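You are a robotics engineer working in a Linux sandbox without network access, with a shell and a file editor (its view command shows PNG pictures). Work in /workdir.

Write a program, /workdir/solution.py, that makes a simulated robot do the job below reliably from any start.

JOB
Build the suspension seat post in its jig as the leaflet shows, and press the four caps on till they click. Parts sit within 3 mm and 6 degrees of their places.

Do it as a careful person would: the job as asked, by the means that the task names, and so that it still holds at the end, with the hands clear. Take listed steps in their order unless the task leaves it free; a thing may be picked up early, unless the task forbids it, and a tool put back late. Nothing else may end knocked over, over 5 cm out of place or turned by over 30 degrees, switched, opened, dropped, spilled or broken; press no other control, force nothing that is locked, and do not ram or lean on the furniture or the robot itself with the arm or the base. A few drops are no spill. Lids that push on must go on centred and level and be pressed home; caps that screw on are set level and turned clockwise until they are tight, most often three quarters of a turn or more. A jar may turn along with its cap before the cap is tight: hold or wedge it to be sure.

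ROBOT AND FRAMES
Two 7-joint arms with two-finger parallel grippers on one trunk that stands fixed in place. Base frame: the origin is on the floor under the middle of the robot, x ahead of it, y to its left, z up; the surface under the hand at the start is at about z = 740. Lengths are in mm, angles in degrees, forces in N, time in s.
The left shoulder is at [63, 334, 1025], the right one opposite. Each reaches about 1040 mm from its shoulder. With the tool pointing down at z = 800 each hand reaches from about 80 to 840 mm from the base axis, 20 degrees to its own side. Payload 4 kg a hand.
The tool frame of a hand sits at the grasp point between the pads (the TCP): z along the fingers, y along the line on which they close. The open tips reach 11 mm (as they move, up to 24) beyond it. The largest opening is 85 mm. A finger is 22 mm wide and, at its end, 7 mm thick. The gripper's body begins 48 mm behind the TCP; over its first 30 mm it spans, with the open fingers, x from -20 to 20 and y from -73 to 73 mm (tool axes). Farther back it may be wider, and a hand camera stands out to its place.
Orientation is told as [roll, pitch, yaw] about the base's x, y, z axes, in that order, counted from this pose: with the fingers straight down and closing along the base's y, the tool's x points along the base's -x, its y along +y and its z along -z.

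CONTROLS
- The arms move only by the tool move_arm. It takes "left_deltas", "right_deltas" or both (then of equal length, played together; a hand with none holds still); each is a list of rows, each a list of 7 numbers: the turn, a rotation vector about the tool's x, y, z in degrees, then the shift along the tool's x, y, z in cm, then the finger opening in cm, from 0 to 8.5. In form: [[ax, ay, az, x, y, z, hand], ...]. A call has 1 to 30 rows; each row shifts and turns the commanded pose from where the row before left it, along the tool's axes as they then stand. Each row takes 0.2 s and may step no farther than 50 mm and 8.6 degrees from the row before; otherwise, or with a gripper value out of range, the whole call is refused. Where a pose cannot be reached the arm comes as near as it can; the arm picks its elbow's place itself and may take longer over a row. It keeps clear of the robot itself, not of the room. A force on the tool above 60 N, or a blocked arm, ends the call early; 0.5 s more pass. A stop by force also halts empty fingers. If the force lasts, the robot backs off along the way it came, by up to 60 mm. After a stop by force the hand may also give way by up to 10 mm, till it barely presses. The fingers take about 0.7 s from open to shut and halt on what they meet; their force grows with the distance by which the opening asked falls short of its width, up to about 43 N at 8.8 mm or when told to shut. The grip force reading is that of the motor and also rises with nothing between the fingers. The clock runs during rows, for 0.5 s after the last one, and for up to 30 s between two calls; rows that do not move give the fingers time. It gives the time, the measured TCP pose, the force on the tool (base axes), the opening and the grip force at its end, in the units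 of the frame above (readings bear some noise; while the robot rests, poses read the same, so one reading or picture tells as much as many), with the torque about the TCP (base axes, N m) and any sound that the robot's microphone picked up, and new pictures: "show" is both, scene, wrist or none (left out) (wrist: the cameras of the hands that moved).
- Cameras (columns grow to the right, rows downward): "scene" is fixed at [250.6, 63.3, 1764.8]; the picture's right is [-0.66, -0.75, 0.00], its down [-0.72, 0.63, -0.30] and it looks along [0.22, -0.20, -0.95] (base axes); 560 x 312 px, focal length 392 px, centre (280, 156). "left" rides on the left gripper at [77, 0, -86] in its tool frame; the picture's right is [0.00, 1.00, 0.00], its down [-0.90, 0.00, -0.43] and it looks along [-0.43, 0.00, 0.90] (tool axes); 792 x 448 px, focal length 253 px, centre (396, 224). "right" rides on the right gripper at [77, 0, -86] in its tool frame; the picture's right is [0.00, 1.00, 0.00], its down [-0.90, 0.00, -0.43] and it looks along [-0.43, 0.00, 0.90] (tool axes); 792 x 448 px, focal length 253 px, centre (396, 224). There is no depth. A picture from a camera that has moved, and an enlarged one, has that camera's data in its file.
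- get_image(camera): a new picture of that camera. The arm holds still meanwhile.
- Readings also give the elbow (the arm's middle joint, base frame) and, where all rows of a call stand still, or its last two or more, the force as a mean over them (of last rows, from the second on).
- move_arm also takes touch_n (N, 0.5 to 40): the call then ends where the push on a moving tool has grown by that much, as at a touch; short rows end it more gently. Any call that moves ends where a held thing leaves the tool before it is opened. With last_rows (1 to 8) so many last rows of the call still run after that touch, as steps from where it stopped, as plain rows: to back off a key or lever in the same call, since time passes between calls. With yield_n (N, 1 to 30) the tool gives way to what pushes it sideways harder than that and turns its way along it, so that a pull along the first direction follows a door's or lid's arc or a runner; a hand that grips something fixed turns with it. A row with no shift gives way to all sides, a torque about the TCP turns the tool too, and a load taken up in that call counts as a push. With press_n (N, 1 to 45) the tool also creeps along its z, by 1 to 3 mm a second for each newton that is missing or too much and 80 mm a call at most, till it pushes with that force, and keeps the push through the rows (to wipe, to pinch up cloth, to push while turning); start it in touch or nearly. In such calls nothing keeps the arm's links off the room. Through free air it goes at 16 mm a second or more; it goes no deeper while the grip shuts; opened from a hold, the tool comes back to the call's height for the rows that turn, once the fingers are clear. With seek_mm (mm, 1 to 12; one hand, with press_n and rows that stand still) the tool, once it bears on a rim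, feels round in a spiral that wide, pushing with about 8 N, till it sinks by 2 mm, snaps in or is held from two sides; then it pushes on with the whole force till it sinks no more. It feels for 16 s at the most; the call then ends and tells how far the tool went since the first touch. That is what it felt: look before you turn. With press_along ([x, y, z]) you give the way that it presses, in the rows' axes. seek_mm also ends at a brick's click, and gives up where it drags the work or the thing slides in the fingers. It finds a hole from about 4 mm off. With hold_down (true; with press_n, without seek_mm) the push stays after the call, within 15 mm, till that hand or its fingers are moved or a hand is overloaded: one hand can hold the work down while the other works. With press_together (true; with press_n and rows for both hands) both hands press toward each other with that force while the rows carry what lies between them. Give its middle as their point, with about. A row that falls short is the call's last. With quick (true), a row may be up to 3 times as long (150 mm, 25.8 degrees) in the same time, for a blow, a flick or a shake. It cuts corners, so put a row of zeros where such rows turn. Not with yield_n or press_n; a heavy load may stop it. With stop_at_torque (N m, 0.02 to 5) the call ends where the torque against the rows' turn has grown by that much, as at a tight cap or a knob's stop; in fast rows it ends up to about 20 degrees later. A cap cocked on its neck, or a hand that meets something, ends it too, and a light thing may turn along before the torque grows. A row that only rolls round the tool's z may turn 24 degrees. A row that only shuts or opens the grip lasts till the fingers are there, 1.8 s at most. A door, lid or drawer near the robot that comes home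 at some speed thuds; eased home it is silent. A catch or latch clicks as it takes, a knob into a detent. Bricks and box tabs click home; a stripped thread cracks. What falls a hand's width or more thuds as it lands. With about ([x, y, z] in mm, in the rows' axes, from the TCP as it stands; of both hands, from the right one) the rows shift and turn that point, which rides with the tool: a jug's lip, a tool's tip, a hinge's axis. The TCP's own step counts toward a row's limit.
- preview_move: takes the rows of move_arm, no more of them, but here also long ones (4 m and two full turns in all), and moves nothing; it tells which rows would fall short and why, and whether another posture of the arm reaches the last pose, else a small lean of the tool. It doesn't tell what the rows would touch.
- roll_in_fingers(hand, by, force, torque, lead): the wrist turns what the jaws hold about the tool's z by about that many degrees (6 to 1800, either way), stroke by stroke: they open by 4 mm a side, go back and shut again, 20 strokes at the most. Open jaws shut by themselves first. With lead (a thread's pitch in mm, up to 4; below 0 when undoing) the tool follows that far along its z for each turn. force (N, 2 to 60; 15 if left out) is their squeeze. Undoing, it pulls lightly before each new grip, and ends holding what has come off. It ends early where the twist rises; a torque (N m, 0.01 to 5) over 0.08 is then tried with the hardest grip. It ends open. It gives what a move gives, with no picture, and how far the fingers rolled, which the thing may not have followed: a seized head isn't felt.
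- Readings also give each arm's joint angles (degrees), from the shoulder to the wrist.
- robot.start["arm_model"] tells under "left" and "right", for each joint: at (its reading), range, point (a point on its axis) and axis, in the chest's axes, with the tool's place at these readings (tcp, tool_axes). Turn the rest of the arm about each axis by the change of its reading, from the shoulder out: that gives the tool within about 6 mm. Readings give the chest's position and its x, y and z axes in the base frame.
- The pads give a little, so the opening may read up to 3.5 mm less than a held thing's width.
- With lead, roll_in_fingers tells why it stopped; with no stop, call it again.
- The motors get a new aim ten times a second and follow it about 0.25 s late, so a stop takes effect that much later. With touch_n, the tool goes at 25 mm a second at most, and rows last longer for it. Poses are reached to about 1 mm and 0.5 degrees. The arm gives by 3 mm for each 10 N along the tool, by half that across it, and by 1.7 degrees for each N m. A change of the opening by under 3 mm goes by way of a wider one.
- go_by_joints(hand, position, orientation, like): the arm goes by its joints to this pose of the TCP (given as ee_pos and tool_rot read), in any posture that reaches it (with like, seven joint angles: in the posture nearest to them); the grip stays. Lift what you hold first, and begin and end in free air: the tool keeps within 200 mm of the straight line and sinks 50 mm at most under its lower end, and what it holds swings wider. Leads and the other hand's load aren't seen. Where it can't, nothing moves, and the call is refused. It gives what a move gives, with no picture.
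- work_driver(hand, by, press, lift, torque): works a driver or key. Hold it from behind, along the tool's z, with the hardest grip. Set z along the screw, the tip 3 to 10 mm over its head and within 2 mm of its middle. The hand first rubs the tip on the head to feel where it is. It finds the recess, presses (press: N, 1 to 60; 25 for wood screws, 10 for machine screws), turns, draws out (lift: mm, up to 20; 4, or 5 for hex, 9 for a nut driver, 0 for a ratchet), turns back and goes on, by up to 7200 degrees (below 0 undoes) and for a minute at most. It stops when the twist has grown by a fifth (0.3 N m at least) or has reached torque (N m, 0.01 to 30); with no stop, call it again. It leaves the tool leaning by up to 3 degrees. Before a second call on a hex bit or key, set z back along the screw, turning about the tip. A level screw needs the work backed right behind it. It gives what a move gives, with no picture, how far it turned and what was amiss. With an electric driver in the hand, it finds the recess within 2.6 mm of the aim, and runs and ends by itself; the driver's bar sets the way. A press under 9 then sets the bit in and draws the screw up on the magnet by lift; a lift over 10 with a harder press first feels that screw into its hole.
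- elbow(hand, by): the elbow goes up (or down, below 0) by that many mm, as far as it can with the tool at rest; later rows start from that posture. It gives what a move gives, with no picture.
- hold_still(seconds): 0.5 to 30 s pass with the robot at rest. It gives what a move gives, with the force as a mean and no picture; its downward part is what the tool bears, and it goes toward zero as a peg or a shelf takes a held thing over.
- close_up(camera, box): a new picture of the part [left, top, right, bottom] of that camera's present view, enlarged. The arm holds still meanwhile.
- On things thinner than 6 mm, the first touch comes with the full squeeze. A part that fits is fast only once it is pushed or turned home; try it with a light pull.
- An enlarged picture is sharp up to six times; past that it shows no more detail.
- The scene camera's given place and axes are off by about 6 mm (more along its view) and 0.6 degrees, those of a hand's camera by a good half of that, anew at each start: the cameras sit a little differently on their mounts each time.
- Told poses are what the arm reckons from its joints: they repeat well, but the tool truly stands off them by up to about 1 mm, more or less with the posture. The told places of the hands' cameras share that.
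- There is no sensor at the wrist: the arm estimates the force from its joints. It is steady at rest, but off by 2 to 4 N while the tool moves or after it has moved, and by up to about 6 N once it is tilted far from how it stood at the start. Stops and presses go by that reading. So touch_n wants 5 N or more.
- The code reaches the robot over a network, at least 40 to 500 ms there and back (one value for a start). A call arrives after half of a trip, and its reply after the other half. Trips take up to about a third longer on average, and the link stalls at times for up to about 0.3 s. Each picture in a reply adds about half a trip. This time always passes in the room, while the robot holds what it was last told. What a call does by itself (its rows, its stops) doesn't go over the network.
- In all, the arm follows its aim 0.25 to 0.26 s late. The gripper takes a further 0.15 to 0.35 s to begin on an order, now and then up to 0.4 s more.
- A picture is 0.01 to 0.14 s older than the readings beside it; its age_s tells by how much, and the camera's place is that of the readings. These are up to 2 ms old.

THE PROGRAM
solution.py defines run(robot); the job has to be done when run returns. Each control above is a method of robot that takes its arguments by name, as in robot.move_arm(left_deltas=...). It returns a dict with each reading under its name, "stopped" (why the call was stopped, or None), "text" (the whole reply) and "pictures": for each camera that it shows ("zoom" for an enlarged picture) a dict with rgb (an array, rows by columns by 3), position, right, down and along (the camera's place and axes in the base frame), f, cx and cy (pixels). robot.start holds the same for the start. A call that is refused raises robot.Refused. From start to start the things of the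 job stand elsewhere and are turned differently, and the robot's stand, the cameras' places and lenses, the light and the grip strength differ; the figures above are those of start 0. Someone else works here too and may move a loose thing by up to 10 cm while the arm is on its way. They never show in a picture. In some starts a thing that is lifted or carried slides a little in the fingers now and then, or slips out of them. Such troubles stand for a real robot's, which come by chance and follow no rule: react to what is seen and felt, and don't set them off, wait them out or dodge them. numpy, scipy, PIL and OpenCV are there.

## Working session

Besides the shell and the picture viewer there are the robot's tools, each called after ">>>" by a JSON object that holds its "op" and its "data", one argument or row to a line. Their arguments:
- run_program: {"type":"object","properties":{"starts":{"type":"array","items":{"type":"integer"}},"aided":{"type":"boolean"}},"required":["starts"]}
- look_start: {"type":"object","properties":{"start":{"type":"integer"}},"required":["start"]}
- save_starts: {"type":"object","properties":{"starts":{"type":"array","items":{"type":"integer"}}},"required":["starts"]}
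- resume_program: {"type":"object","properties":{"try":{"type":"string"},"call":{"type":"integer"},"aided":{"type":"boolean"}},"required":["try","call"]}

Start 0 reads:
time: 0.0
left_ee_pos: [375.3, 27.7, 1000.8]
left_tool_rot: [0.0, 0.0, 0.0]
left_contact_force: [0.0, 0.0, 0.0]
left_wrist_torque: [0.0, 0.0, 0.0]
left_gripper_width: 85.2
left_gripper_force: 0.0
left_joint angles: [40.2, 20.0, -4.8, 90.6, 1.7, 69.5, 134.7]
left_elbow: [173.2, 241.8, 1420.0]
right_ee_pos: [487.7, -417.2, 1045.1]
right_tool_rot: [-0.1, 0.0, 0.1]
right_contact_force: [0.0, 0.0, 0.0]
right_wrist_torque: [0.0, 0.0, 0.0]
right_gripper_width: 85.2
right_gripper_force: 0.1
right_joint angles: [30.5, 26.6, 65.4, 86.5, -24.1, 82.3, -144.1]
right_elbow: [231.0, -240.2, 1399.0]
chest position: [-0.0, -0.1, 1024.7]
chest axes: [[1.0, 0.0004, 0.0], [-0.0004, 1.0, 0.0], [0.0, 0.0, 1.0]]
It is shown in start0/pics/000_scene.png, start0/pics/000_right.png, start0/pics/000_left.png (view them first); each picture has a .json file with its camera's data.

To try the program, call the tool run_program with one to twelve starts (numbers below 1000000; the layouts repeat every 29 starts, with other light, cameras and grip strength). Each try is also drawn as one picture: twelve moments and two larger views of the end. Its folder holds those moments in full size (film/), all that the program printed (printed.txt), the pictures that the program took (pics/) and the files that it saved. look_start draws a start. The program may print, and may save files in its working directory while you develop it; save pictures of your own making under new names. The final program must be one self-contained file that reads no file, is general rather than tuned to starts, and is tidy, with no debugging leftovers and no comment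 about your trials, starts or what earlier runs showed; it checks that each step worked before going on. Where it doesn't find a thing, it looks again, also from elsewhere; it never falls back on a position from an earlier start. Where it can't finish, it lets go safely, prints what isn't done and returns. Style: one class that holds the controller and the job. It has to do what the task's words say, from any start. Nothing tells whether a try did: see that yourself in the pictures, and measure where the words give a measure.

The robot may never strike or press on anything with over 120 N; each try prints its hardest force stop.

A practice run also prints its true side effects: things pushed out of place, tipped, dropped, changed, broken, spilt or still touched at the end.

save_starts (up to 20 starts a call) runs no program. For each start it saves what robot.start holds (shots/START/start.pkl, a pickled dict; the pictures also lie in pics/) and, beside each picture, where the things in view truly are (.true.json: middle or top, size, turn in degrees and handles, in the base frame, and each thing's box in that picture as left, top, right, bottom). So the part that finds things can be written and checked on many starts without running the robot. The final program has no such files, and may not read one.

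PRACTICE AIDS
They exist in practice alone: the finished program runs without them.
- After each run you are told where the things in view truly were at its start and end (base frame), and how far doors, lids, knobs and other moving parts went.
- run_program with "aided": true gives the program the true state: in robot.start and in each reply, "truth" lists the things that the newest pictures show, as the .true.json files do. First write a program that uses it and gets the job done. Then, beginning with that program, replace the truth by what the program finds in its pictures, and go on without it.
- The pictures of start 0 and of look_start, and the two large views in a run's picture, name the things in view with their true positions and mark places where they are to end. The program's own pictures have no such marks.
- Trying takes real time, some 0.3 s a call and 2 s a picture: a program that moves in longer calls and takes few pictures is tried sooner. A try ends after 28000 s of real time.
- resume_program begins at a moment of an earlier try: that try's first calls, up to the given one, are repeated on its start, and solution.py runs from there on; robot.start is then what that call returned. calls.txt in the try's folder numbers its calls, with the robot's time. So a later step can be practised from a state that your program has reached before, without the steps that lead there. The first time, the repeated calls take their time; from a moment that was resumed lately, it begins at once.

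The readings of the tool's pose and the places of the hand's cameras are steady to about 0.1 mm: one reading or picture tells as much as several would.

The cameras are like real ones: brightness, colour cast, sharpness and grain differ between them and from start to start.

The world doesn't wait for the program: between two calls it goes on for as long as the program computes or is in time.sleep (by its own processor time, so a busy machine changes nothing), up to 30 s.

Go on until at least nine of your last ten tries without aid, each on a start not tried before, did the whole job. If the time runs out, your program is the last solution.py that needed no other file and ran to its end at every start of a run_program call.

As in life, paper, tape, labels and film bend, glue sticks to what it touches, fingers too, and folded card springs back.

```bash
cd /workdir; ls -laR . | head -50; cat start0/pics/*.json; nproc; free -g; python3 -V; pip list 2>/dev/null | head -50
```

```text
.:
total 16
drwxr-xr-x  4 agent agent 4096 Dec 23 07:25 .
drwxr-xr-x 22 root  root  4096 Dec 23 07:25 ..
drwxr-xr-x  2 agent agent 4096 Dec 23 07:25 pics
drwxr-xr-x  3 agent agent 4096 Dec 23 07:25 start0

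./pics:
total 8
drwxr-xr-x 2 agent agent 4096 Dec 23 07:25 .
drwxr-xr-x 4 agent agent 4096 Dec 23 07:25 ..

./start0:
total 12
drwxr-xr-x 3 agent agent 4096 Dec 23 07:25 .
drwxr-xr-x 4 agent agent 4096 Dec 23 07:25 ..
drwxr-xr-x 2 agent agent 4096 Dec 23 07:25 pics

./start0/pics:
total 1064
drwxr-xr-x 2 agent agent   4096 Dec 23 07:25 .
drwxr-xr-x 3 agent agent   4096 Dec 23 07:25 ..
-rw-r--r-- 1 agent agent    193 Jan  1  1970 000_left.json
-rw-r--r-- 1 agent agent 390682 Jan  1  1970 000_left.png
-rw-r--r-- 1 agent agent    195 Jan  1  1970 000_right.json
-rw-r--r-- 1 agent agent 408258 Jan  1  1970 000_right.png
-rw-r--r-- 1 agent agent    195 Jan  1  1970 000_scene.json
-rw-r--r-- 1 agent agent 263919 Jan  1  1970 000_scene.png
{"position": [297.4, 27.8, 1087.3], "right": [-0.0005, 1.0, -0.002], "down": [0.9031, 0.0013, 0.4294], "along": [0.4294, -0.0015, -0.9031], "f": 253.3, "cx": 396.0, "cy": 224.0, "age_s": 0.029}{"position": [410.9, -416.8, 1131.1], "right": [-0.002, 1.0, -0.0039], "down": [0.9028, 0.0035, 0.4299], "along": [0.4299, -0.0027, -0.9028], "f": 253.3, "cx": 396.0, "cy": 224.0, "age_s": 0.022}{"position": [250.6, 63.3, 1764.8], "right": [-0.6564, -0.7544, 0.0], "down": [-0.7201, 0.6266, -0.298], "along": [0.2248, -0.1956, -0.9546], "f": 392.1, "cx": 280.0, "cy": 156.0, "age_s": 0.042}2
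               total        used        free      shared  buff/cache   available
Mem:               3           0           3           0           0           3
Swap:              0           0           0
Python 3.13.15
```

View /workdir/start0/pics/000_scene.png

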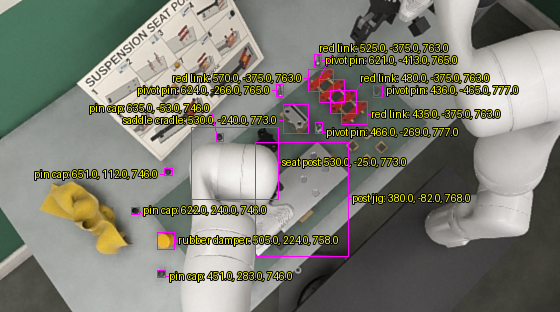

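View /workdir/start0/pics/000_right.png

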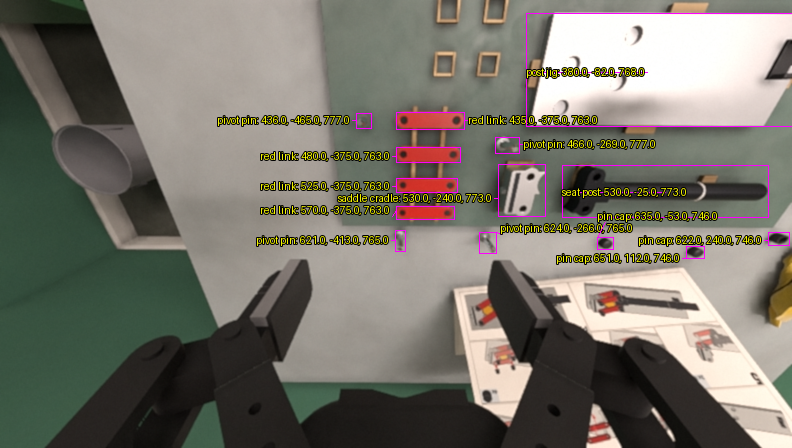

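View /workdir/start0/pics/000_left.png

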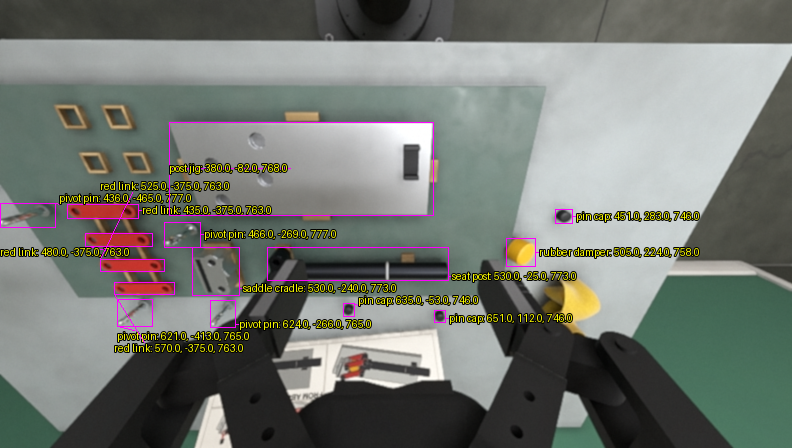

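>>> {"op": "save_starts", "data": {
  "starts": [0,1,2,3,4,5,6,7,8,9,10,11,12,13,14,15,16,17,18,19]
}}

```text
shots/0: start.pkl, pics/000_scene.true.json, pics/000_right.true.json, pics/000_left.true.json
shots/1: start.pkl, pics/000_scene.true.json, pics/000_right.true.json, pics/000_left.true.json
shots/2: start.pkl, pics/000_scene.true.json, pics/000_right.true.json, pics/000_left.true.json
shots/3: start.pkl, pics/000_scene.true.json, pics/000_right.true.json, pics/000_left.true.json
shots/4: start.pkl, pics/000_scene.true.json, pics/000_right.true.json, pics/000_left.true.json
shots/5: start.pkl, pics/000_scene.true.json, pics/000_right.true.json, pics/000_left.true.json
shots/6: start.pkl, pics/000_scene.true.json, pics/000_right.true.json, pics/000_left.true.json
shots/7: start.pkl, pics/000_scene.true.json, pics/000_right.true.json, pics/000_left.true.json
shots/8: start.pkl, pics/000_scene.true.json, pics/000_right.true.json, pics/000_left.true.json
shots/9: start.pkl, pics/000_scene.true.json, pics/000_right.true.json, pics/000_left.true.json
shots/10: start.pkl, pics/000_scene.true.json, pics/000_right.true.json, pics/000_left.true.json
shots/11: start.pkl, pics/000_scene.true.json, pics/000_right.true.json, pics/000_left.true.json
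shots/12: start.pkl, pics/000_scene.true.json, pics/000_right.true.json, pics/000_left.true.json
shots/13: start.pkl, pics/000_scene.true.json, pics/000_right.true.json, pics/000_left.true.json
shots/14: start.pkl, pics/000_scene.true.json, pics/000_right.true.json, pics/000_left.true.json
shots/15: start.pkl, pics/000_scene.true.json, pics/000_right.true.json, pics/000_left.true.json
shots/16: start.pkl, pics/000_scene.true.json, pics/000_right.true.json, pics/000_left.true.json
shots/17: start.pkl, pics/000_scene.true.json, pics/000_right.true.json, pics/000_left.true.json
shots/18: start.pkl, pics/000_scene.true.json, pics/000_right.true.json, pics/000_left.true.json
shots/19: start.pkl, pics/000_scene.true.json, pics/000_right.true.json, pics/000_left.true.json
```

>>> {"op": "look_start", "data": {
  "start": 1
}}

```text
time: 0.0
left_ee_pos: [504.4, 201.7, 1045.9]
left_tool_rot: [0.0, 0.0, 0.0]
left_contact_force: [0.0, 0.0, 0.0]
left_wrist_torque: [0.0, 0.0, 0.0]
left_gripper_width: 85.3
left_gripper_force: 0.0
left_joint angles: [-12.4, 28.1, -46.5, 78.5, 20.2, 81.8, 146.5]
left_elbow: [248.1, 378.9, 1398.0]
right_ee_pos: [466.3, -279.1, 1068.6]
right_tool_rot: [0.0, -0.1, 0.0]
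right_contact_force: [0.0, 0.0, 0.0]
right_wrist_torque: [0.0, 0.0, 0.0]
right_gripper_width: 85.3
right_gripper_force: 0.1
right_joint angles: [-39.8, 32.9, -79.8, 84.9, 32.4, 88.7, 141.1]
right_elbow: [225.0, -480.9, 1380.9]
chest position: [-0.1, 0.0, 1024.8]
chest axes: [[1.0, 0.0004, 0.0], [-0.0004, 1.0, 0.0], [0.0, 0.0, 1.0]]
pictures: runs/002_start1/pics/000_scene.png, runs/002_start1/pics/000_right.png, runs/002_start1/pics/000_left.png
```

```bash
cd /workdir; ls; cat shots/0/pics/000_scene.true.json; echo; python3 -c "
import pickle
d=pickle.load(open('shots/0/start.pkl','rb'))
for k,v in d.items():
    if k=='pictures':
        for c,p in v.items(): print(c,{a:(b.shape if a=='rgb' else b) for a,b in p.items()})
    else: print(k,repr(v))
"
```

```text
pics
runs
shots
start0
{"time_s": 0.0, "things": [{"name": "pivot pin", "centre": [466.0, -269.0, 777.0], "size": [18.0, 18.0, 51.0], "yaw": 50.0, "tilt": 0, "foot_top_z": [752.0, 803.0], "box": [315, 122, 322, 133]}, {"name": "red link", "centre": [435.0, -375.0, 763.0], "size": [90.0, 20.0, 5.0], "yaw": -90.0, "tilt": 0, "foot_top_z": [761.0, 766.0], "box": [341, 101, 367, 124]}, {"name": "pivot pin", "centre": [436.0, -465.0, 777.0], "size": [18.0, 18.0, 51.0], "yaw": 46.0, "tilt": 0, "foot_top_z": [752.0, 803.0], "box": [373, 85, 382, 97]}, {"name": "red link", "centre": [480.0, -375.0, 763.0], "size": [90.0, 20.0, 5.0], "yaw": -90.0, "tilt": 0, "foot_top_z": [761.0, 766.0], "box": [330, 90, 356, 113]}, {"name": "pivot pin", "centre": [621.0, -413.0, 765.0], "size": [18.0, 18.0, 51.0], "yaw": -112.0, "tilt": 0, "foot_top_z": [740.0, 791.0], "box": [314, 54, 321, 67]}, {"name": "red link", "centre": [525.0, -375.0, 763.0], "size": [90.0, 20.0, 5.0], "yaw": -90.0, "tilt": 0, "foot_top_z": [761.0, 766.0], "box":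 [319, 79, 344, 102]}, {"name": "pivot pin", "centre": [624.0, -266.0, 765.0], "size": [18.0, 18.0, 51.0], "yaw": 65.0, "tilt": 0, "foot_top_z": [740.0, 791.0], "box": [276, 84, 283, 96]}, {"name": "red link", "centre": [570.0, -375.0, 763.0], "size": [90.0, 20.0, 5.0], "yaw": -90.0, "tilt": 0, "foot_top_z": [761.0, 766.0], "box": [308, 69, 333, 91]}, {"name": "seat post", "centre": [530.0, -25.0, 773.0], "size": [268.0, 72.0, 27.0], "yaw": -90.0, "tilt": 0, "foot_top_z": [760.0, 787.0], "box": [191, 127, 278, 199]}, {"name": "saddle cradle", "centre": [530.0, -240.0, 773.0], "size": [50.0, 72.0, 25.0], "yaw": 90.0, "tilt": 0, "foot_top_z": [761.0, 786.0], "box": [283, 104, 308, 133]}, {"name": "rubber damper", "centre": [505.0, 224.0, 758.0], "size": [38.0, 38.0, 24.0], "yaw": 168.0, "tilt": 28, "foot_top_z": [737.0, 780.0], "box": [157, 232, 174, 249]}, {"name": "pin cap", "centre": [451.0, 283.0, 746.0], "size": [18.0, 18.0, 13.0], "yaw": 173.0, "tilt": 0, "foot_top_z": [740.0, 753.0], "box": [157, 270, 165, 277]}, {"name": "pin cap", "centre": [622.0, 240.0, 746.0], "size": [18.0, 18.0, 13.0], "yaw": -2.0, "tilt": 180, "foot_top_z": [740.0, 753.0], "box": [131, 207, 139, 214]}, {"name": "pin cap", "centre": [651.0, 112.0, 746.0], "size": [18.0, 18.0, 13.0], "yaw": -87.0, "tilt": 0, "foot_top_z": [740.0, 753.0], "box": [164, 168, 172, 175]}, {"name": "pin cap", "centre": [635.0, -53.0, 746.0], "size": [18.0, 18.0, 13.0], "yaw": -110.0, "tilt": 0, "foot_top_z": [740.0, 753.0], "box": [216, 133, 223, 141]}, {"name": "post jig", "centre": [380.0, -82.0, 768.0], "size": [315.0, 120.0, 32.0], "yaw": -90.0, "tilt": 0, "foot_top_z": [752.0, 784.0], "box": [255, 142, 348, 256]}]}
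stopped None
text 'time: 0.0\nleft_ee_pos: [375.3, 27.7, 1000.8]\nleft_tool_rot: [0.0, 0.0, 0.0]\nleft_contact_force: [0.0, 0.0, 0.0]\nleft_wrist_torque: [0.0, 0.0, 0.0]\nleft_gripper_width: 85.2\nleft_gripper_force: 0.0\nleft_joint angles: [40.2, 20.0, -4.8, 90.6, 1.7, 69.5, 134.7]\nleft_elbow: [173.2, 241.8, 1420.0]\nright_ee_pos: [487.7, -417.2, 1045.1]\nright_tool_rot: [-0.1, 0.0, 0.1]\nright_contact_force: [0.0, 0.0, 0.0]\nright_wrist_torque: [0.0, 0.0, 0.0]\nright_gripper_width: 85.2\nright_gripper_force: 0.1\nright_joint angles: [30.5, 26.6, 65.4, 86.5, -24.1, 82.3, -144.1]\nright_elbow: [231.0, -240.2, 1399.0]\nchest position: [-0.0, -0.1, 1024.7]\nchest axes: [[1.0, 0.0004, 0.0], [-0.0004, 1.0, 0.0], [0.0, 0.0, 1.0]]'
time 0.0
left_ee_pos [375.3, 27.7, 1000.8]
left_tool_rot [0.0, 0.0, 0.0]
left_contact_force [0.0, 0.0, 0.0]
left_wrist_torque [0.0, 0.0, 0.0]
left_gripper_width 85.2
left_gripper_force 0.0
left_joint angles [40.2, 20.0, -4.8, 90.6, 1.7, 69.5, 134.7]
left_elbow [173.2, 241.8, 1420.0]
right_ee_pos [487.7, -417.2, 1045.1]
right_tool_rot [-0.1, 0.0, 0.1]
right_contact_force [0.0, 0.0, 0.0]
right_wrist_torque [0.0, 0.0, 0.0]
right_gripper_width 85.2
right_gripper_force 0.1
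right_joint angles [30.5, 26.6, 65.4, 86.5, -24.1, 82.3, -144.1]
right_elbow [231.0, -240.2, 1399.0]
chest position [-0.0, -0.1, 1024.7]
chest axes [[1.0, 0.0004, 0.0], [-0.0004, 1.0, 0.0], [0.0, 0.0, 1.0]]
scene {'position': array([ 250.6,   63.3, 1764.8]), 'right': array([-0.6564, -0.7544,  0.    ]), 'down': array([-0.7201,  0.6266, -0.298 ]), 'along': array([ 0.2248, -0.1956, -0.9546]), 'f': 392.1, 'cx': 280.0, 'cy': 156.0, 'age_s': 0.042, 'rgb': (312, 560, 3)}
right {'position': array([ 410.9, -416.8, 1131.1]), 'right': array([-0.002 ,  1.    , -0.0039]), 'down': array([0.9028, 0.0035, 0.4299]), 'along': array([ 0.4299, -0.0027, -0.9028]), 'f': 253.3, 'cx': 396.0, 'cy': 224.0, 'age_s': 0.022, 'rgb': (448, 792, 3)}
left {'position': array([ 297.4,   27.8, 1087.3]), 'right': array([-5.e-04,  1.e+00, -2.e-03]), 'down': array([0.9031, 0.0013, 0.4294]), 'along': array([ 0.4294, -0.0015, -0.9031]), 'f': 253.3, 'cx': 396.0, 'cy': 224.0, 'age_s': 0.029, 'rgb': (448, 792, 3)}
arm_model {'left': {'at': [40.2, 19.96, -4.79, 90.65, 1.73, 69.45, 134.67], 'range': [[-175.0, 175.0], [-126.0, 126.0], [-175.0, 175.0], [2.0, 145.0], [-175.0, 175.0], [-117.0, 117.0], [-175.0, 175.0]], 'point': [[60.0, 330.0, -128.4], [63.5, 334.1, 0.0], [122.4, 292.6, 197.7], [172.8, 241.7, 395.7], [305.6, 98.4, 322.7], [375.2, 27.8, 285.6], [375.1, 27.6, 118.1]], 'axis': [[0.0, 0.0, -1.0], [0.6455, 0.7638, 0.0], [0.2607, -0.2203, 0.9399], [0.7032, 0.7104, -0.0285], [0.6585, -0.6658, -0.3508], [0.7109, 0.7032, -0.0003], [0.0, -0.0004, -1.0]], 'slides': [False, False, False, False, False, False, False], 'tcp': [375.1, 27.5, -23.9], 'tool_axes': [[-1.0, -0.0002, 0.0], [-0.0002, 1.0, -0.0004], [0.0, -0.0004, -1.0]]}, 'right': {'at': [30.46, 26.56, 65.36, 86.52, -24.1, 82.33, -144.13], 'range': [[-175.0, 175.0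], [-126.0, 126.0], [-175.0, 175.0], [2.0, 145.0], [-175.0, 175.0], [-117.0, 117.0], [-175.0, 175.0]], 'point': [[60.0, -330.0, -128.4], [62.7, -334.6, 0.0], [147.1, -292.4, 188.2], [231.3, -239.8, 373.8], [402.0, -355.7, 343.7], [487.3, -417.0, 329.7], [487.5, -417.2, 162.3]], 'axis': [[0.0, 0.0, 1.0], [-0.507, 0.862, 0.0], [-0.3855, -0.2267, -0.8944], [0.4894, 0.7715, -0.4065], [-0.8042, 0.5796, 0.1318], [0.5845, 0.8114, -0.0018], [-0.0004, 0.0025, 1.0]], 'slides': [False, False, False, False, False, False, False], 'tcp': [487.5, -417.6, 20.2], 'tool_axes': [[-1.0, -0.0019, -0.0004], [-0.0019, 1.0, -0.0025], [0.0004, -0.0025, -1.0]]}}
```

View /workdir/runs/002_start1/pics/000_scene.png

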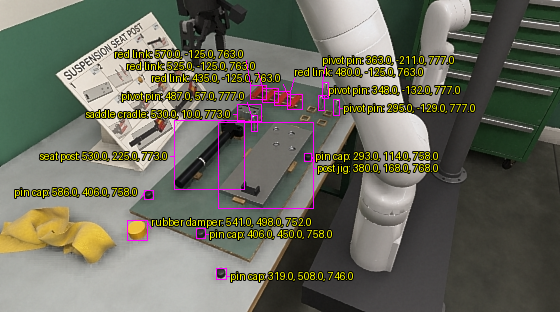

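View /workdir/runs/002_start1/pics/000_right.png

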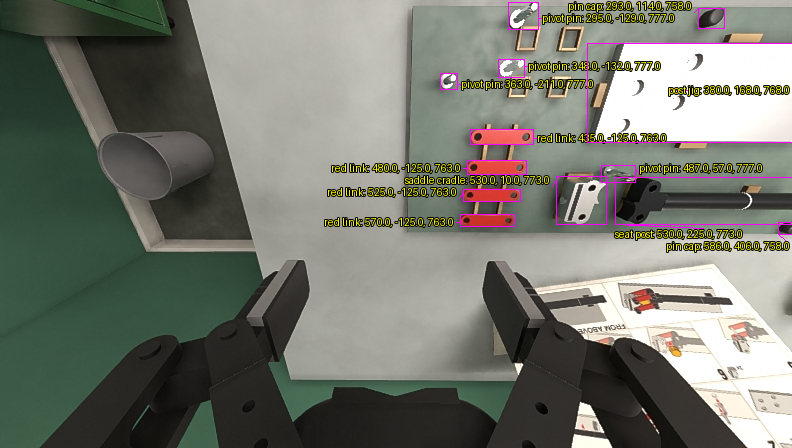

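>>> {"op": "save_starts", "data": {
  "starts": [20,21,22,23,24,25,26,27,28,29,30,31]
}}

```text
shots/20: start.pkl, pics/000_scene.true.json, pics/000_right.true.json, pics/000_left.true.json
shots/21: start.pkl, pics/000_scene.true.json, pics/000_right.true.json, pics/000_left.true.json
shots/22: start.pkl, pics/000_scene.true.json, pics/000_right.true.json, pics/000_left.true.json
shots/23: start.pkl, pics/000_scene.true.json, pics/000_right.true.json, pics/000_left.true.json
shots/24: start.pkl, pics/000_scene.true.json, pics/000_right.true.json, pics/000_left.true.json
shots/25: start.pkl, pics/000_scene.true.json, pics/000_right.true.json, pics/000_left.true.json
shots/26: start.pkl, pics/000_scene.true.json, pics/000_right.true.json, pics/000_left.true.json
shots/27: start.pkl, pics/000_scene.true.json, pics/000_right.true.json, pics/000_left.true.json
shots/28: start.pkl, pics/000_scene.true.json, pics/000_right.true.json, pics/000_left.true.json
shots/29: start.pkl, pics/000_scene.true.json, pics/000_right.true.json, pics/000_left.true.json
shots/30: start.pkl, pics/000_scene.true.json, pics/000_right.true.json, pics/000_left.true.json
shots/31: start.pkl, pics/000_scene.true.json, pics/000_right.true.json, pics/000_left.true.json
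```

```bash
cd /workdir; cat > tab.py <<'E'
import json,glob,pickle,sys
for s in range(32):
    T={}
    for c in ['scene','left','right']:
        try: j=json.load(open(f'shots/{s}/pics/000_{c}.true.json'))
        except Exception as e: continue
        for t in j['things']:
            T[(t['name'],tuple(t['centre']))]=t
    d=pickle.load(open(f'shots/{s}/start.pkl','rb'))
    sc=d['pictures']['scene']
    print('== start',s,'L',d['left_ee_pos'],'R',d['right_ee_pos'],'chest',d['chest position'],'cam',sc['position'],sc['f'],sc['rgb'].shape,d['pictures']['left']['f'],d['pictures']['right']['f'])
    by={}
    for (n,c),t in sorted(T.items()):
        by.setdefault(n,[]).append('(%d,%d,%d y%d t%d)'%(*c,t['yaw'],t['tilt']))
    print('  ',' | '.join(n+' '+' '.join(v) for n,v in by.items()))
E
python3 tab.py
```

```text
== start 0 L [375.3, 27.7, 1000.8] R [487.7, -417.2, 1045.1] chest [-0.0, -0.1, 1024.7] cam [ 250.6   63.3 1764.8] 392.1 (312, 560, 3) 253.3 253.3
   pin cap (451,283,746 y173 t0) (622,240,746 y-2 t180) (635,-53,746 y-110 t0) (651,112,746 y-87 t0) | pivot pin (436,-465,777 y46 t0) (466,-269,777 y50 t0) (621,-413,765 y-112 t0) (624,-266,765 y65 t0) | post jig (380,-82,768 y-90 t0) | red link (435,-375,763 y-90 t0) (480,-375,763 y-90 t0) (525,-375,763 y-90 t0) (570,-375,763 y-90 t0) | rubber damper (505,224,758 y168 t28) | saddle cradle (530,-240,773 y90 t0) | seat post (530,-25,773 y-90 t0)
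== start 1 L [504.4, 201.7, 1045.9] R [466.3, -279.1, 1068.6] chest [-0.1, 0.0, 1024.8] cam [  34.9  835.6 1394.8] 373.5 (312, 560, 3) 253.3 253.3
   pin cap (293,114,758 y-24 t0) (319,508,746 y-140 t0) (406,450,758 y108 t0) (586,406,758 y25 t0) | pivot pin (295,-129,777 y81 t0) (348,-132,777 y67 t0) (363,-211,777 y-121 t0) (487,57,777 y-176 t0) | post jig (380,168,768 y-90 t0) | red link (435,-125,763 y-90 t0) (480,-125,763 y-90 t0) (525,-125,763 y-90 t0) (570,-125,763 y-90 t0) | rubber damper (541,498,752 y134 t0) | saddle cradle (530,10,773 y90 t0) | seat post (530,225,773 y-90 t0)
== start 2 L [532.7, 106.8, 1022.2] R [472.6, -269.5, 1020.0] chest [-0.1, -0.0, 1024.7] cam [ 175.4   80.3 1772.9] 383.0 (312, 560, 3) 253.3 253.3
   pin cap (329,393,746 y98 t0) (423,305,758 y-24 t0) (434,371,746 y32 t0) (532,269,758 y-178 t0) | pivot pin (231,-260,777 y-82 t0) (393,-350,777 y-155 t0) (416,-41,777 y-74 t0) (547,-191,777 y-167 t0) | post leaflet (716,83,873 y-80 t0) | red link (385,-275,763 y-90 t0) (430,-275,763 y-90 t0) (475,-275,763 y-90 t0) (520,-275,763 y-90 t0) | rubber damper (347,282,764 y171 t0) | saddle cradle (480,-140,773 y90 t0) | seat post (480,75,773 y-90 t0)
== start 3 L [508.3, 191.9, 999.8] R [483.0, -249.1, 998.4] chest [-0.1, 0.1, 1024.7] cam [ 296.6  -10.3 1773. ] 348.3 (312, 560, 3) 253.3 253.3
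   pin cap (333,54,758 y121 t0) (408,353,758 y-112 t0) (576,449,746 y-69 t0) (639,194,758 y-92 t0) | pivot pin (447,-87,777 y-55 t0) (516,-263,777 y-4 t0) (519,58,777 y113 t0) (676,-27,765 y-107 t0) | post jig (430,118,768 y-90 t0) | red link (485,-175,763 y-90 t0) (530,-175,763 y-90 t0) (575,-175,763 y-90 t0) (620,-175,763 y-90 t0) | rubber damper (664,247,758 y113 t28) | saddle cradle (580,-40,773 y90 t0) | seat post (580,175,773 y-90 t0)
== start 4 L [411.6, 204.8, 1095.3] R [419.5, -188.6, 1069.4] chest [-0.1, 0.0, 1024.7] cam [ 221.5  144.9 1794.5] 320.7 (312, 560, 3) 253.3 253.3
   pin cap (296,280,758 y-153 t0) (302,410,749 y19 t90) (435,317,758 y-7 t0) (446,377,746 y130 t0) | pivot pin (234,153,745 y-145 t102) (318,-265,777 y-35 t0) (495,-150,777 y-49 t0) (622,-192,765 y95 t0) | post jig (380,68,768 y-90 t0) | red link (435,-225,763 y-90 t0) (480,-225,763 y-90 t0) (525,-225,763 y-90 t0) (570,-225,763 y-90 t0) | rubber damper (501,375,758 y-51 t26) | saddle cradle (530,-90,773 y90 t0) | seat post (530,125,773 y-90 t0)
== start 5 L [495.1, 224.0, 1046.5] R [495.4, -223.6, 1025.4] chest [-0.0, 0.0, 1024.8] cam [ 270.1  774.7 1460.4] 337.0 (312, 560, 3) 253.3 253.3
   pin cap (513,187,758 y-16 t0) (683,297,746 y163 t180) (699,214,746 y154 t0) (715,348,746 y106 t0) | pivot pin (336,-23,777 y-83 t0) (369,-64,777 y-109 t0) (407,-223,777 y-151 t0) (671,49,765 y51 t0) | post jig (430,118,768 y-90 t0) | red link (485,-175,763 y-90 t0) (530,-175,763 y-90 t0) (575,-175,763 y-90 t0) (620,-175,763 y-90 t0) | rubber damper (351,407,764 y83 t0) | saddle cradle (580,-40,773 y90 t0) | seat post (580,175,773 y-90 t0)
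== start 6 L [508.0, 192.6, 1031.0] R [494.0, -225.6, 1038.7] chest [0.1, -0.1, 1024.8] cam [ 303.2  122.8 1838.7] 378.6 (312, 560, 3) 253.3 253.3
   pin cap (334,355,758 y-113 t0) (343,302,758 y13 t0) (452,389,758 y-147 t0) (541,504,746 y51 t0) | pivot pin (339,156,777 y57 t0) (354,-208,777 y106 t0) (424,-269,777 y140 t0) (494,-86,777 y-61 t0) | post jig (430,118,768 y-90 t0) | red link (485,-175,763 y-90 t0) (530,-175,763 y-90 t0) (575,-175,763 y-90 t0) (620,-175,763 y-90 t0) | rubber damper (667,161,758 y-44 t24) | saddle cradle (580,-40,773 y90 t0) | seat post (580,175,773 y-90 t0)
== start 7 L [542.9, 26.7, 1096.9] R [490.0, -435.9, 1030.6] chest [-0.1, -0.2, 1025.0] cam [ 132.4    9.5 1780.9] 344.2 (312, 560, 3) 253.3 253.3
   pin cap (343,313,746 y-141 t0) (365,237,758 y66 t0) (382,283,746 y-89 t0) (538,299,746 y-145 t180) | pivot pin (332,-344,777 y177 t0) (347,-414,777 y147 t0) (493,-419,777 y112 t0) (568,-372,765 y105 t0) | post leaflet (734,-23,873 y-90 t0) | red link (385,-325,763 y-90 t0) (430,-325,763 y-90 t0) (475,-325,763 y-90 t0) (520,-325,763 y-90 t0) | rubber damper (549,-58,764 y2 t0) | saddle cradle (480,-190,773 y90 t0) | seat post (480,25,773 y-90 t0)
== start 8 L [543.6, -0.0, 1086.6] R [401.7, -483.6, 1063.8] chest [-0.2, -0.0, 1024.9] cam [   7.9 -124.7 1770.3] 428.6 (312, 560, 3) 253.3 253.3
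   pin cap (246,-66,758 y-108 t0) (416,12,758 y131 t0) (521,299,746 y-95 t180) (534,206,758 y-90 t0) | pivot pin (231,-307,777 y-121 t0) (316,-369,777 y-115 t0) (521,-253,777 y-73 t0) (598,-193,747 y-84 t96) | post leaflet (721,-86,873 y-90 t0) | red link (385,-325,763 y-90 t0) (430,-325,763 y-90 t0) (475,-325,763 y-90 t0) (520,-325,763 y-90 t0) | rubber damper (307,188,764 y-153 t0) | saddle cradle (480,-190,773 y90 t0) | seat post (480,25,773 y-90 t0)
== start 9 L [375.8, 7.4, 1000.4] R [444.4, -448.3, 1089.6] chest [-0.1, -0.0, 1024.8] cam [ 159.9 -799.3 1355. ] 428.6 (312, 560, 3) 253.3 253.3
   pin cap (287,20,758 y-52 t0) (287,351,758 y-170 t0) (463,344,758 y84 t0) (638,162,746 y-95 t0) | pivot pin (297,-282,777 y73 t0) (352,-304,777 y138 t0) (357,-233,777 y-82 t0) (596,-261,761 y117 t57) | post jig (380,68,768 y-90 t0) | red link (435,-225,763 y-90 t0) (480,-225,763 y-90 t0) (525,-225,763 y-90 t0) (570,-225,763 y-92 t0) | rubber damper (576,309,764 y-176 t0) | saddle cradle (530,-90,773 y90 t0) | seat post (530,125,773 y-90 t0)
== start 10 L [532.8, 107.6, 1012.2] R [485.8, -363.3, 1081.3] chest [-0.1, -0.1, 1024.9] cam [ 298.1  682.2 1512.5] 302.2 (312, 560, 3) 253.3 253.3
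   pin cap (272,393,746 y-128 t0) (281,217,758 y-96 t0) (476,345,746 y158 t0) (531,357,746 y-26 t0) | pivot pin (318,-165,777 y22 t0) (430,-170,777 y-118 t0) (563,-191,777 y-56 t0) (609,-80,765 y61 t0) | post jig (380,18,768 y-90 t0) | red link (435,-275,763 y-90 t0) (480,-275,763 y-90 t0) (525,-275,763 y-90 t0) (570,-275,763 y-90 t0) | rubber damper (612,202,759 y103 t31) | saddle cradle (530,-140,773 y90 t0) | seat post (530,75,773 y-90 t0)
== start 11 L [452.6, 80.5, 1070.7] R [514.3, -358.3, 996.2] chest [-0.1, 0.1, 1024.9] cam [ 256.6  -97.3 1804.6] 416.7 (312, 560, 3) 253.3 253.3
   pin cap (340,319,749 y100 t89) (607,336,758 y5 t0) (731,0,746 y-135 t0) (753,290,749 y-89 t90) | pivot pin (390,40,777 y-84 t0) (405,-294,777 y-159 t0) (514,-131,777 y-53 t0) (721,-241,765 y33 t0) | post jig (480,68,768 y-90 t0) | red link (535,-225,763 y-90 t0) (580,-225,763 y-90 t0) (625,-225,763 y-90 t0) (670,-225,763 y-90 t0) | rubber damper (502,383,752 y-155 t0) | saddle cradle (630,-90,773 y90 t0) | seat post (630,125,773 y-90 t0)
== start 12 L [375.2, 20.2, 1056.5] R [493.0, -436.2, 1084.7] chest [-0.1, 0.1, 1024.9] cam [ 402.2  761.  1403.2] 317.0 (312, 560, 3) 253.3 253.3
   pin cap (200,16,746 y-56 t180) (322,385,746 y74 t0) (544,246,758 y-25 t0) (563,170,746 y-102 t0) | pivot pin (238,-103,777 y-160 t0) (404,-361,777 y30 t0) (529,-373,777 y162 t0) (537,-196,777 y124 t0) | post jig (330,18,768 y-90 t0) | red link (385,-275,763 y-90 t0) (430,-275,763 y-90 t0) (475,-275,763 y-90 t0) (520,-275,763 y-90 t0) | rubber damper (330,321,759 y176 t35) | saddle cradle (480,-140,773 y90 t0) | seat post (480,75,773 y-90 t0)
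== start 13 L [375.4, -24.3, 1010.9] R [422.3, -488.6, 1098.1] chest [-0.1, 0.2, 1024.7] cam [ 231.1 -176.5 1785.4] 342.2 (312, 560, 3) 253.3 253.3
   pin cap (327,224,746 y88 t0) (406,278,746 y76 t0) (452,261,746 y-82 t0) (673,94,746 y-20 t180) | pivot pin (348,-159,777 y-2 t0) (416,-449,777 y-3 t0) (449,-413,777 y-77 t0) (504,-448,777 y-42 t0) | post jig (430,-82,768 y-90 t0) | red link (485,-375,763 y-90 t0) (530,-375,763 y-90 t0) (575,-375,763 y-90 t0) (620,-375,763 y-90 t0) | rubber damper (569,239,752 y-173 t0) | saddle cradle (580,-240,773 y90 t0) | seat post (580,-25,773 y-90 t0)
== start 14 L [514.2, 173.6, 994.3] R [495.2, -224.5, 1022.5] chest [0.0, 0.0, 1024.8] cam [ 117.7  130.2 1864.5] 375.1 (312, 560, 3) 253.3 253.3
   pin cap (232,316,758 y134 t0) (241,131,758 y-29 t0) (322,472,746 y-135 t0) (543,319,758 y98 t0) | pivot pin (220,-110,765 y93 t0) (282,-240,777 y-91 t0) (538,10,777 y-8 t0) (594,-260,747 y93 t96) | post leaflet (737,108,873 y-81 t0) | red link (385,-175,763 y-90 t0) (430,-175,763 y-90 t0) (475,-175,763 y-90 t0) (520,-175,763 y-90 t0) | rubber damper (483,376,764 y-54 t0) | saddle cradle (480,-40,773 y90 t0) | seat post (480,175,773 y-90 t0)
== start 15 L [521.2, 152.5, 996.8] R [485.9, -243.3, 1044.9] chest [-0.1, -0.0, 1024.7] cam [  11.4  -48.6 2017.3] 428.6 (312, 560, 3) 253.3 253.3
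   pin cap (336,117,758 y159 t0) (339,197,758 y114 t0) (417,297,758 y-27 t0) (686,-12,746 y-54 t180) | pivot pin (395,-309,777 y107 t0) (519,-161,777 y39 t0) (662,-148,765 y-19 t0) (664,-96,765 y161 t0) | post jig (430,18,768 y-90 t0) | red link (485,-275,763 y-90 t0) (530,-275,763 y-90 t0) (575,-275,763 y-90 t0) (620,-275,763 y-90 t0) | rubber damper (666,304,758 y-93 t25) | saddle cradle (580,-140,773 y90 t0) | seat post (580,75,773 y-90 t0)
== start 16 L [452.2, 83.7, 1047.7] R [451.3, -302.9, 1070.6] chest [-0.1, -0.1, 1024.6] cam [  76.4   41.5 1762.8] 369.6 (312, 560, 3) 253.3 253.3
   pin cap (294,422,746 y43 t0) (379,331,758 y-27 t0) (488,424,746 y-32 t0) (635,295,746 y53 t0) | pivot pin (293,-201,777 y123 t0) (299,-254,777 y94 t0) (519,-317,777 y168 t0) (637,8,747 y86 t96) | post jig (380,68,768 y-90 t0) | red link (435,-225,763 y-90 t0) (480,-225,763 y-90 t0) (525,-225,763 y-90 t0) (570,-225,763 y-90 t0) | rubber damper (501,352,764 y65 t0) | saddle cradle (530,-90,773 y90 t0) | seat post (530,125,773 y-90 t0)
== start 17 L [532.8, 107.0, 1025.3] R [514.4, -356.9, 1028.5] chest [0.0, 0.2, 1024.8] cam [ 219.8  -24.2 1752.8] 344.1 (312, 560, 3) 253.3 253.3
   pin cap (297,89,758 y178 t0) (341,161,758 y-33 t0) (349,298,746 y-81 t0) (560,221,758 y-70 t0) | pivot pin (283,-86,777 y-65 t0) (464,-70,777 y159 t0) (467,-211,777 y-111 t0) (590,-244,777 y-10 t0) | post jig (380,-32,768 y-90 t0) | red link (435,-325,763 y-90 t0) (480,-325,763 y-90 t0) (525,-325,763 y-90 t0) (570,-325,763 y-90 t0) | rubber damper (456,287,752 y94 t0) | saddle cradle (530,-190,773 y90 t0) | seat post (530,25,773 y-90 t0)
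== start 18 L [515.0, 172.1, 1021.1] R [491.7, -231.1, 990.4] chest [-0.2, 0.1, 1024.8] cam [ 247.8  356.8 1760.9] 378.9 (312, 560, 3) 253.3 253.3
   pin cap (403,415,758 y-98 t0) (639,262,746 y-68 t180) (673,407,746 y-165 t0) | pivot pin (282,-185,777 y64 t0) (382,-177,777 y-125 t0) (569,-222,777 y160 t0) (649,-159,765 y20 t0) | post jig (380,168,768 y-90 t0) | post work board (440,100,750 y-90 t0) | red link (435,-125,763 y-90 t0) (480,-125,763 y-90 t0) (525,-125,763 y-90 t0) (570,-125,763 y-90 t0) | rubber damper (578,423,764 y-89 t0) | saddle cradle (530,10,773 y90 t0) | seat post (530,225,773 y-90 t0)
== start 19 L [542.1, 36.2, 1080.0] R [459.5, -426.4, 1073.3] chest [0.1, -0.1, 1024.7] cam [  73.1  181.3 2087.8] 428.6 (312, 560, 3) 253.3 253.3
   pin cap (292,100,758 y-133 t0) (406,309,758 y-17 t0) (630,198,746 y-176 t0) | pivot pin (324,-335,777 y-134 t0) (455,-348,777 y-153 t0) (542,-90,777 y175 t0) (598,-141,777 y-164 t0) | post jig (380,18,768 y-90 t0) | post leaflet (803,15,873 y-94 t0) | post work board (440,-50,750 y-90 t0) | red link (435,-275,763 y-90 t0) (480,-275,763 y-90 t0) (525,-275,763 y-90 t0) (570,-275,763 y-90 t0) | saddle cradle (530,-140,773 y90 t0) | seat post (530,75,773 y-90 t0)
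== start 20 L [428.0, 168.1, 1080.9] R [472.4, -269.4, 1016.9] chest [-0.0, -0.0, 1024.7] cam [ 147.5    8.1 1772.7] 384.0 (312, 560, 3) 253.3 253.3
   pin cap (393,274,746 y73 t180) (422,338,746 y142 t180) (530,214,758 y60 t0) (787,256,746 y7 t0) | pivot pin (434,36,777 y67 t0) (617,-169,777 y-64 t0) (617,92,777 y20 t0) (741,-345,777 y-146 t0) | post work board (590,-50,750 y-90 t0) | red link (585,-275,763 y-90 t0) (630,-275,763 y-90 t0) (675,-275,763 y-90 t0) (720,-275,763 y-90 t0) | rubber damper (672,347,752 y-62 t0) | saddle cradle (680,-139,773 y90 t0) | seat post (680,75,773 y-90 t0)
== start 21 L [508.1, 192.5, 998.9] R [492.5, -229.1, 1066.1] chest [0.1, -0.1, 1024.8] cam [ 134.2  -48.6 1760.2] 403.8 (312, 560, 3) 253.3 253.3
   pin cap (270,339,746 y125 t180) (274,201,758 y-157 t0) (334,373,746 y163 t0) (378,211,758 y-78 t0) | pivot pin (246,-356,777 y-38 t0) (283,-234,777 y-17 t0) (481,-89,777 y105 t0) (548,-186,777 y99 t0) | post jig (330,18,768 y-90 t0) | red link (385,-275,763 y-90 t0) (430,-275,763 y-90 t0) (475,-275,763 y-90 t0) (520,-275,763 y-90 t0) | rubber damper (467,290,764 y-6 t0) | saddle cradle (480,-140,773 y90 t0) | seat post (480,75,773 y-90 t0)
== start 22 L [451.0, 89.6, 1089.4] R [523.2, -432.0, 1055.8] chest [0.0, -0.1, 1024.8] cam [ 224.1  -49.3 1763.2] 352.2 (312, 560, 3) 253.3 253.3
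   pin cap (337,-42,746 y142 t180) (390,84,758 y130 t0) (439,341,746 y55 t0) (755,130,746 y-126 t0) | pivot pin (456,-287,777 y-9 t0) (537,-247,777 y9 t0) (593,-140,777 y-3 t0) (741,-338,765 y78 t0) | post jig (480,-32,768 y-90 t0) | red link (535,-325,763 y-90 t0) (580,-325,763 y-90 t0) (625,-325,763 y-90 t0) (670,-325,763 y-90 t0) | rubber damper (720,225,752 y-176 t0) | saddle cradle (630,-190,773 y90 t0) | seat post (630,25,773 y-90 t0)
== start 23 L [530.6, 116.1, 1029.0] R [489.9, -235.2, 993.0] chest [0.2, 0.1, 1024.9] cam [ 192.4  -62.  1763.3] 426.6 (312, 560, 3) 253.3 253.3
   pin cap (239,125,758 y133 t0) (325,211,758 y-97 t0) (384,332,746 y144 t0) (455,133,758 y25 t0) | pivot pin (246,-301,777 y-57 t0) (546,-167,777 y-95 t0) (547,-75,777 y97 t0) (579,-256,765 y27 t0) | post leaflet (727,-2,873 y-97 t0) | red link (385,-275,763 y-90 t0) (430,-275,763 y-90 t0) (475,-275,763 y-90 t0) (520,-275,763 y-90 t0) | rubber damper (285,335,752 y117 t0) | saddle cradle (480,-140,773 y90 t0) | seat post (525,154,766 y86 t2)
== start 24 L [542.7, -20.6, 1059.1] R [469.2, -559.3, 1029.1] chest [0.1, 0.0, 1024.6] cam [ -32.4   17.9 1788.7] 428.6 (312, 560, 3) 253.3 253.3
   pin cap (246,-24,758 y-151 t0) (354,244,758 y52 t0) (481,295,746 y-14 t180) (592,162,746 y-73 t180) | pivot pin (242,-175,777 y2 t0) (330,-378,777 y97 t0) (574,-304,765 y-169 t0) (574,-188,765 y89 t0) | post leaflet (715,-38,873 y-85 t0) | red link (385,-325,763 y-90 t0) (430,-325,763 y-90 t0) (475,-325,763 y-90 t0) (520,-325,763 y-90 t0) | rubber damper (433,277,758 y-90 t24) | saddle cradle (480,-190,773 y90 t0) | seat post (480,25,773 y-90 t0)
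== start 25 L [517.2, 163.8, 996.5] R [504.3, -202.7, 1016.3] chest [0.0, -0.0, 1024.6] cam [  11.5  860.1 1126.4] 428.6 (312, 560, 3) 253.3 253.3
   pin cap (318,257,758 y28 t0) (321,327,758 y-45 t0) (536,370,746 y-97 t0) (638,226,746 y-68 t180) | pivot pin (253,-106,747 y-74 t96) (355,-255,777 y-118 t0) (576,-138,777 y-102 t0) (642,-22,747 y85 t96) | post jig (380,68,768 y-90 t0) | red link (435,-225,763 y-90 t0) (480,-225,763 y-90 t0) (525,-225,763 y-90 t0) (570,-225,763 y-90 t0) | rubber damper (471,399,752 y107 t0) | saddle cradle (530,-90,773 y90 t0) | seat post (530,125,773 y-90 t0)
== start 26 L [521.3, 153.1, 1018.3] R [503.5, -373.7, 991.1] chest [-0.2, 0.1, 1025.0] cam [  64.7  745.1 1390.6] 397.6 (312, 560, 3) 253.3 253.3
   pin cap (422,354,758 y161 t0) (455,408,746 y-128 t0) (514,53,758 y166 t0) (692,302,746 y-102 t180) | pivot pin (401,-311,777 y161 t0) (446,-308,777 y54 t0) (463,-135,777 y94 t0) (647,-106,777 y110 t0) | post jig (430,68,768 y-90 t0) | red link (485,-225,763 y-90 t0) (530,-225,763 y-90 t0) (575,-225,763 y-90 t0) (620,-225,763 y-90 t0) | rubber damper (662,371,758 y-53 t25) | saddle cradle (580,-90,773 y90 t0) | seat post (580,125,773 y-90 t0)
== start 27 L [434.6, 150.8, 1080.0] R [482.2, -250.3, 1067.3] chest [-0.2, -0.1, 1024.9] cam [  60.2    6.2 1767.4] 428.2 (312, 560, 3) 253.3 253.3
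   pin cap (366,344,758 y155 t0) (373,426,746 y118 t0) (526,350,758 y-147 t0) (636,288,746 y-18 t0) | pivot pin (315,-155,777 y127 t0) (376,-248,777 y68 t0) (574,-39,777 y175 t0) (648,-272,765 y10 t0) | post jig (380,68,768 y-90 t0) | red link (435,-225,763 y-90 t0) (480,-225,763 y-90 t0) (525,-225,763 y-90 t0) (570,-225,763 y-90 t0) | rubber damper (323,284,764 y157 t0) | saddle cradle (530,-90,773 y90 t0) | seat post (530,125,773 y-90 t0)
== start 28 L [507.8, 193.2, 993.4] R [470.8, -271.8, 1012.2] chest [-0.2, -0.2, 1024.8] cam [ 219.8   11.2 1819. ] 330.2 (312, 560, 3) 253.3 253.3
   pin cap (403,437,746 y-86 t0) (406,393,758 y10 t0) (500,403,758 y-81 t0) | pivot pin (375,-241,777 y30 t0) (535,-106,777 y107 t0) (542,-275,777 y-103 t0) (663,-179,765 y-143 t0) | post jig (430,118,768 y-90 t0) | post work board (490,50,750 y-90 t0) | red link (485,-175,763 y-90 t0) (530,-175,763 y-90 t0) (575,-175,763 y-90 t0) (620,-175,763 y-90 t0) | rubber damper (662,121,759 y-32 t31) | saddle cradle (580,-40,773 y90 t0) | seat post (580,175,773 y-90 t0)
== start 29 L [458.2, 38.6, 1002.1] R [519.6, -429.7, 1034.2] chest [-0.1, 0.1, 1024.8] cam [  24.  -684.4 1419.1] 414.8 (312, 560, 3) 253.3 253.3
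   pin cap (451,283,746 y173 t0) (622,240,746 y-2 t180) (635,-53,746 y-110 t0) (651,112,746 y-87 t0) | pivot pin (436,-465,777 y46 t0) (466,-269,777 y50 t0) (621,-413,765 y-112 t0) (624,-266,765 y65 t0) | post jig (380,-82,768 y-90 t0) | red link (435,-375,763 y-90 t0) (480,-375,763 y-90 t0) (525,-375,763 y-90 t0) (570,-375,763 y-90 t0) | rubber damper (505,224,758 y168 t28) | saddle cradle (530,-240,773 y90 t0) | seat post (530,-25,773 y-90 t0)
== start 30 L [431.9, 157.5, 1083.9] R [421.2, -185.1, 1069.8] chest [-0.1, -0.1, 1024.6] cam [ 370.4 -590.7 1528.2] 402.6 (312, 560, 3) 253.3 253.3
   pin cap (293,114,758 y-24 t0) (319,508,746 y-140 t0) (406,450,758 y108 t0) (586,406,758 y25 t0) | pivot pin (295,-129,777 y81 t0) (348,-132,777 y67 t0) (363,-211,777 y-121 t0) (487,57,777 y-176 t0) | post jig (380,168,768 y-90 t0) | red link (435,-125,763 y-90 t0) (480,-125,763 y-90 t0) (525,-125,763 y-90 t0) (570,-125,763 y-90 t0) | rubber damper (541,498,752 y134 t0) | saddle cradle (530,10,773 y90 t0) | seat post (530,225,773 y-90 t0)
== start 31 L [521.0, 153.9, 1024.8] R [414.7, -198.3, 1075.2] chest [0.0, 0.0, 1024.6] cam [ 123.5  108.4 1757.2] 384.7 (312, 560, 3) 253.3 253.3
   pin cap (329,393,746 y98 t0) (423,305,758 y-24 t0) (434,371,746 y32 t0) (532,269,758 y-178 t0) | pivot pin (231,-260,777 y-82 t0) (393,-350,777 y-155 t0) (416,-41,777 y-74 t0) (547,-191,777 y-167 t0) | post leaflet (716,83,873 y-80 t0) | red link (385,-275,763 y-90 t0) (430,-275,763 y-90 t0) (475,-275,763 y-90 t0) (520,-275,763 y-90 t0) | rubber damper (347,282,764 y171 t0) | saddle cradle (480,-140,773 y90 t0) | seat post (480,75,773 y-90 t0)
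```

```bash
mkdir -p /workdir/dev; cd /workdir; cat > dev/base.py <<'E'
import numpy as np, json, pickle
from scipy.spatial.transform import Rotation as Rot
from PIL import Image
R0=np.diag([-1.,1.,-1.])
def rot(r,p,y): return Rot.from_euler('xyz',[r,p,y],degrees=True).as_matrix()@R0
class X:
    def __init__(s,robot):
        s.r=robot; s.last=robot.start; s.cmd={}; s.grip={}
        for h in ('left','right'):
            s.sync(h); s.grip[h]=min(85,s.last[h+'_gripper_width'])
    def meas(s,h): return np.array(s.last[h+'_ee_pos'],float), rot(*s.last[h+'_tool_rot'])
    def sync(s,h): s.cmd[h]=s.meas(h)
    def rows(s,h,p,R,g,step=45,ang=8,n=None):
        p0,Ra=s.cmd[h]; p=np.array(p,float)
        rv=Rot.from_matrix(Ra.T@R).as_rotvec()
        n=n or max(1,int(np.ceil(max(np.linalg.norm(p-p0)/step,np.degrees(np.linalg.norm(rv))/ang))))
        out=[];Rc=Ra
        for i in range(n):
            d=Rc.T@(p-p0)/n
            out.append([*map(float,np.degrees(rv/n)),*map(float,d/10),g/10])
            Rc=Rc@Rot.from_rotvec(rv/n).as_matrix()
        s.cmd[h]=(p,R); s.grip[h]=g
        return out
    def go(s,h,p=None,R=None,g=None,step=45,ang=8,n=None,hold=0,**kw):
        p=s.cmd[h][0] if p is None else p; R=s.cmd[h][1] if R is None else R; g=s.grip[h] if g is None else g
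        rows=s.rows(h,p,R,g,step,ang,n)+[[0,0,0,0,0,0,g/10]]*hold
        for i in range(0,len(rows),30):
            k=dict(kw)
            if i+30<len(rows): k.pop('show',None)
            s.last=s.r.move_arm(**{h+'_deltas':rows[i:i+30]},**k)
            if s.last['stopped']: break
        L=s.last
        print(h,'t',L['time'],'want',np.round(p,1),'got',L[h+'_ee_pos'],L[h+'_tool_rot'],'F',L[h+'_contact_force'],'w',L[h+'_gripper_width'],L[h+'_gripper_force'],'stop',L['stopped'])
        return L
    def zoom(s,h,box,name=None):
        r=s.r.close_up(camera=h,box=[int(b) for b in box]); p=r['pictures']['zoom']
        print('zoom',box,p['rgb'].shape,{k:v for k,v in p.items() if k!='rgb'})
        return p
E
cat > dev/e1.py <<'E'
def run(robot):
    x=X(robot)
    print(robot.start.get('truth'))
    print(x.go('left',[520,150,1020],rot(0,-40,0),show='both')['text'])
    print(x.r.get_image(camera='left')['text'])
    x.zoom('left',[200,60,600,400])
    print(x.r.close_up(camera='left',box=[300,100,500,250])['text'])
    x.go('left',[500,150,950],rot(0,-55,0),show='both')
    x.zoom('left',[200,60,600,400])
E
cat dev/base.py dev/e1.py > solution.py
```

```text
(no output)
```

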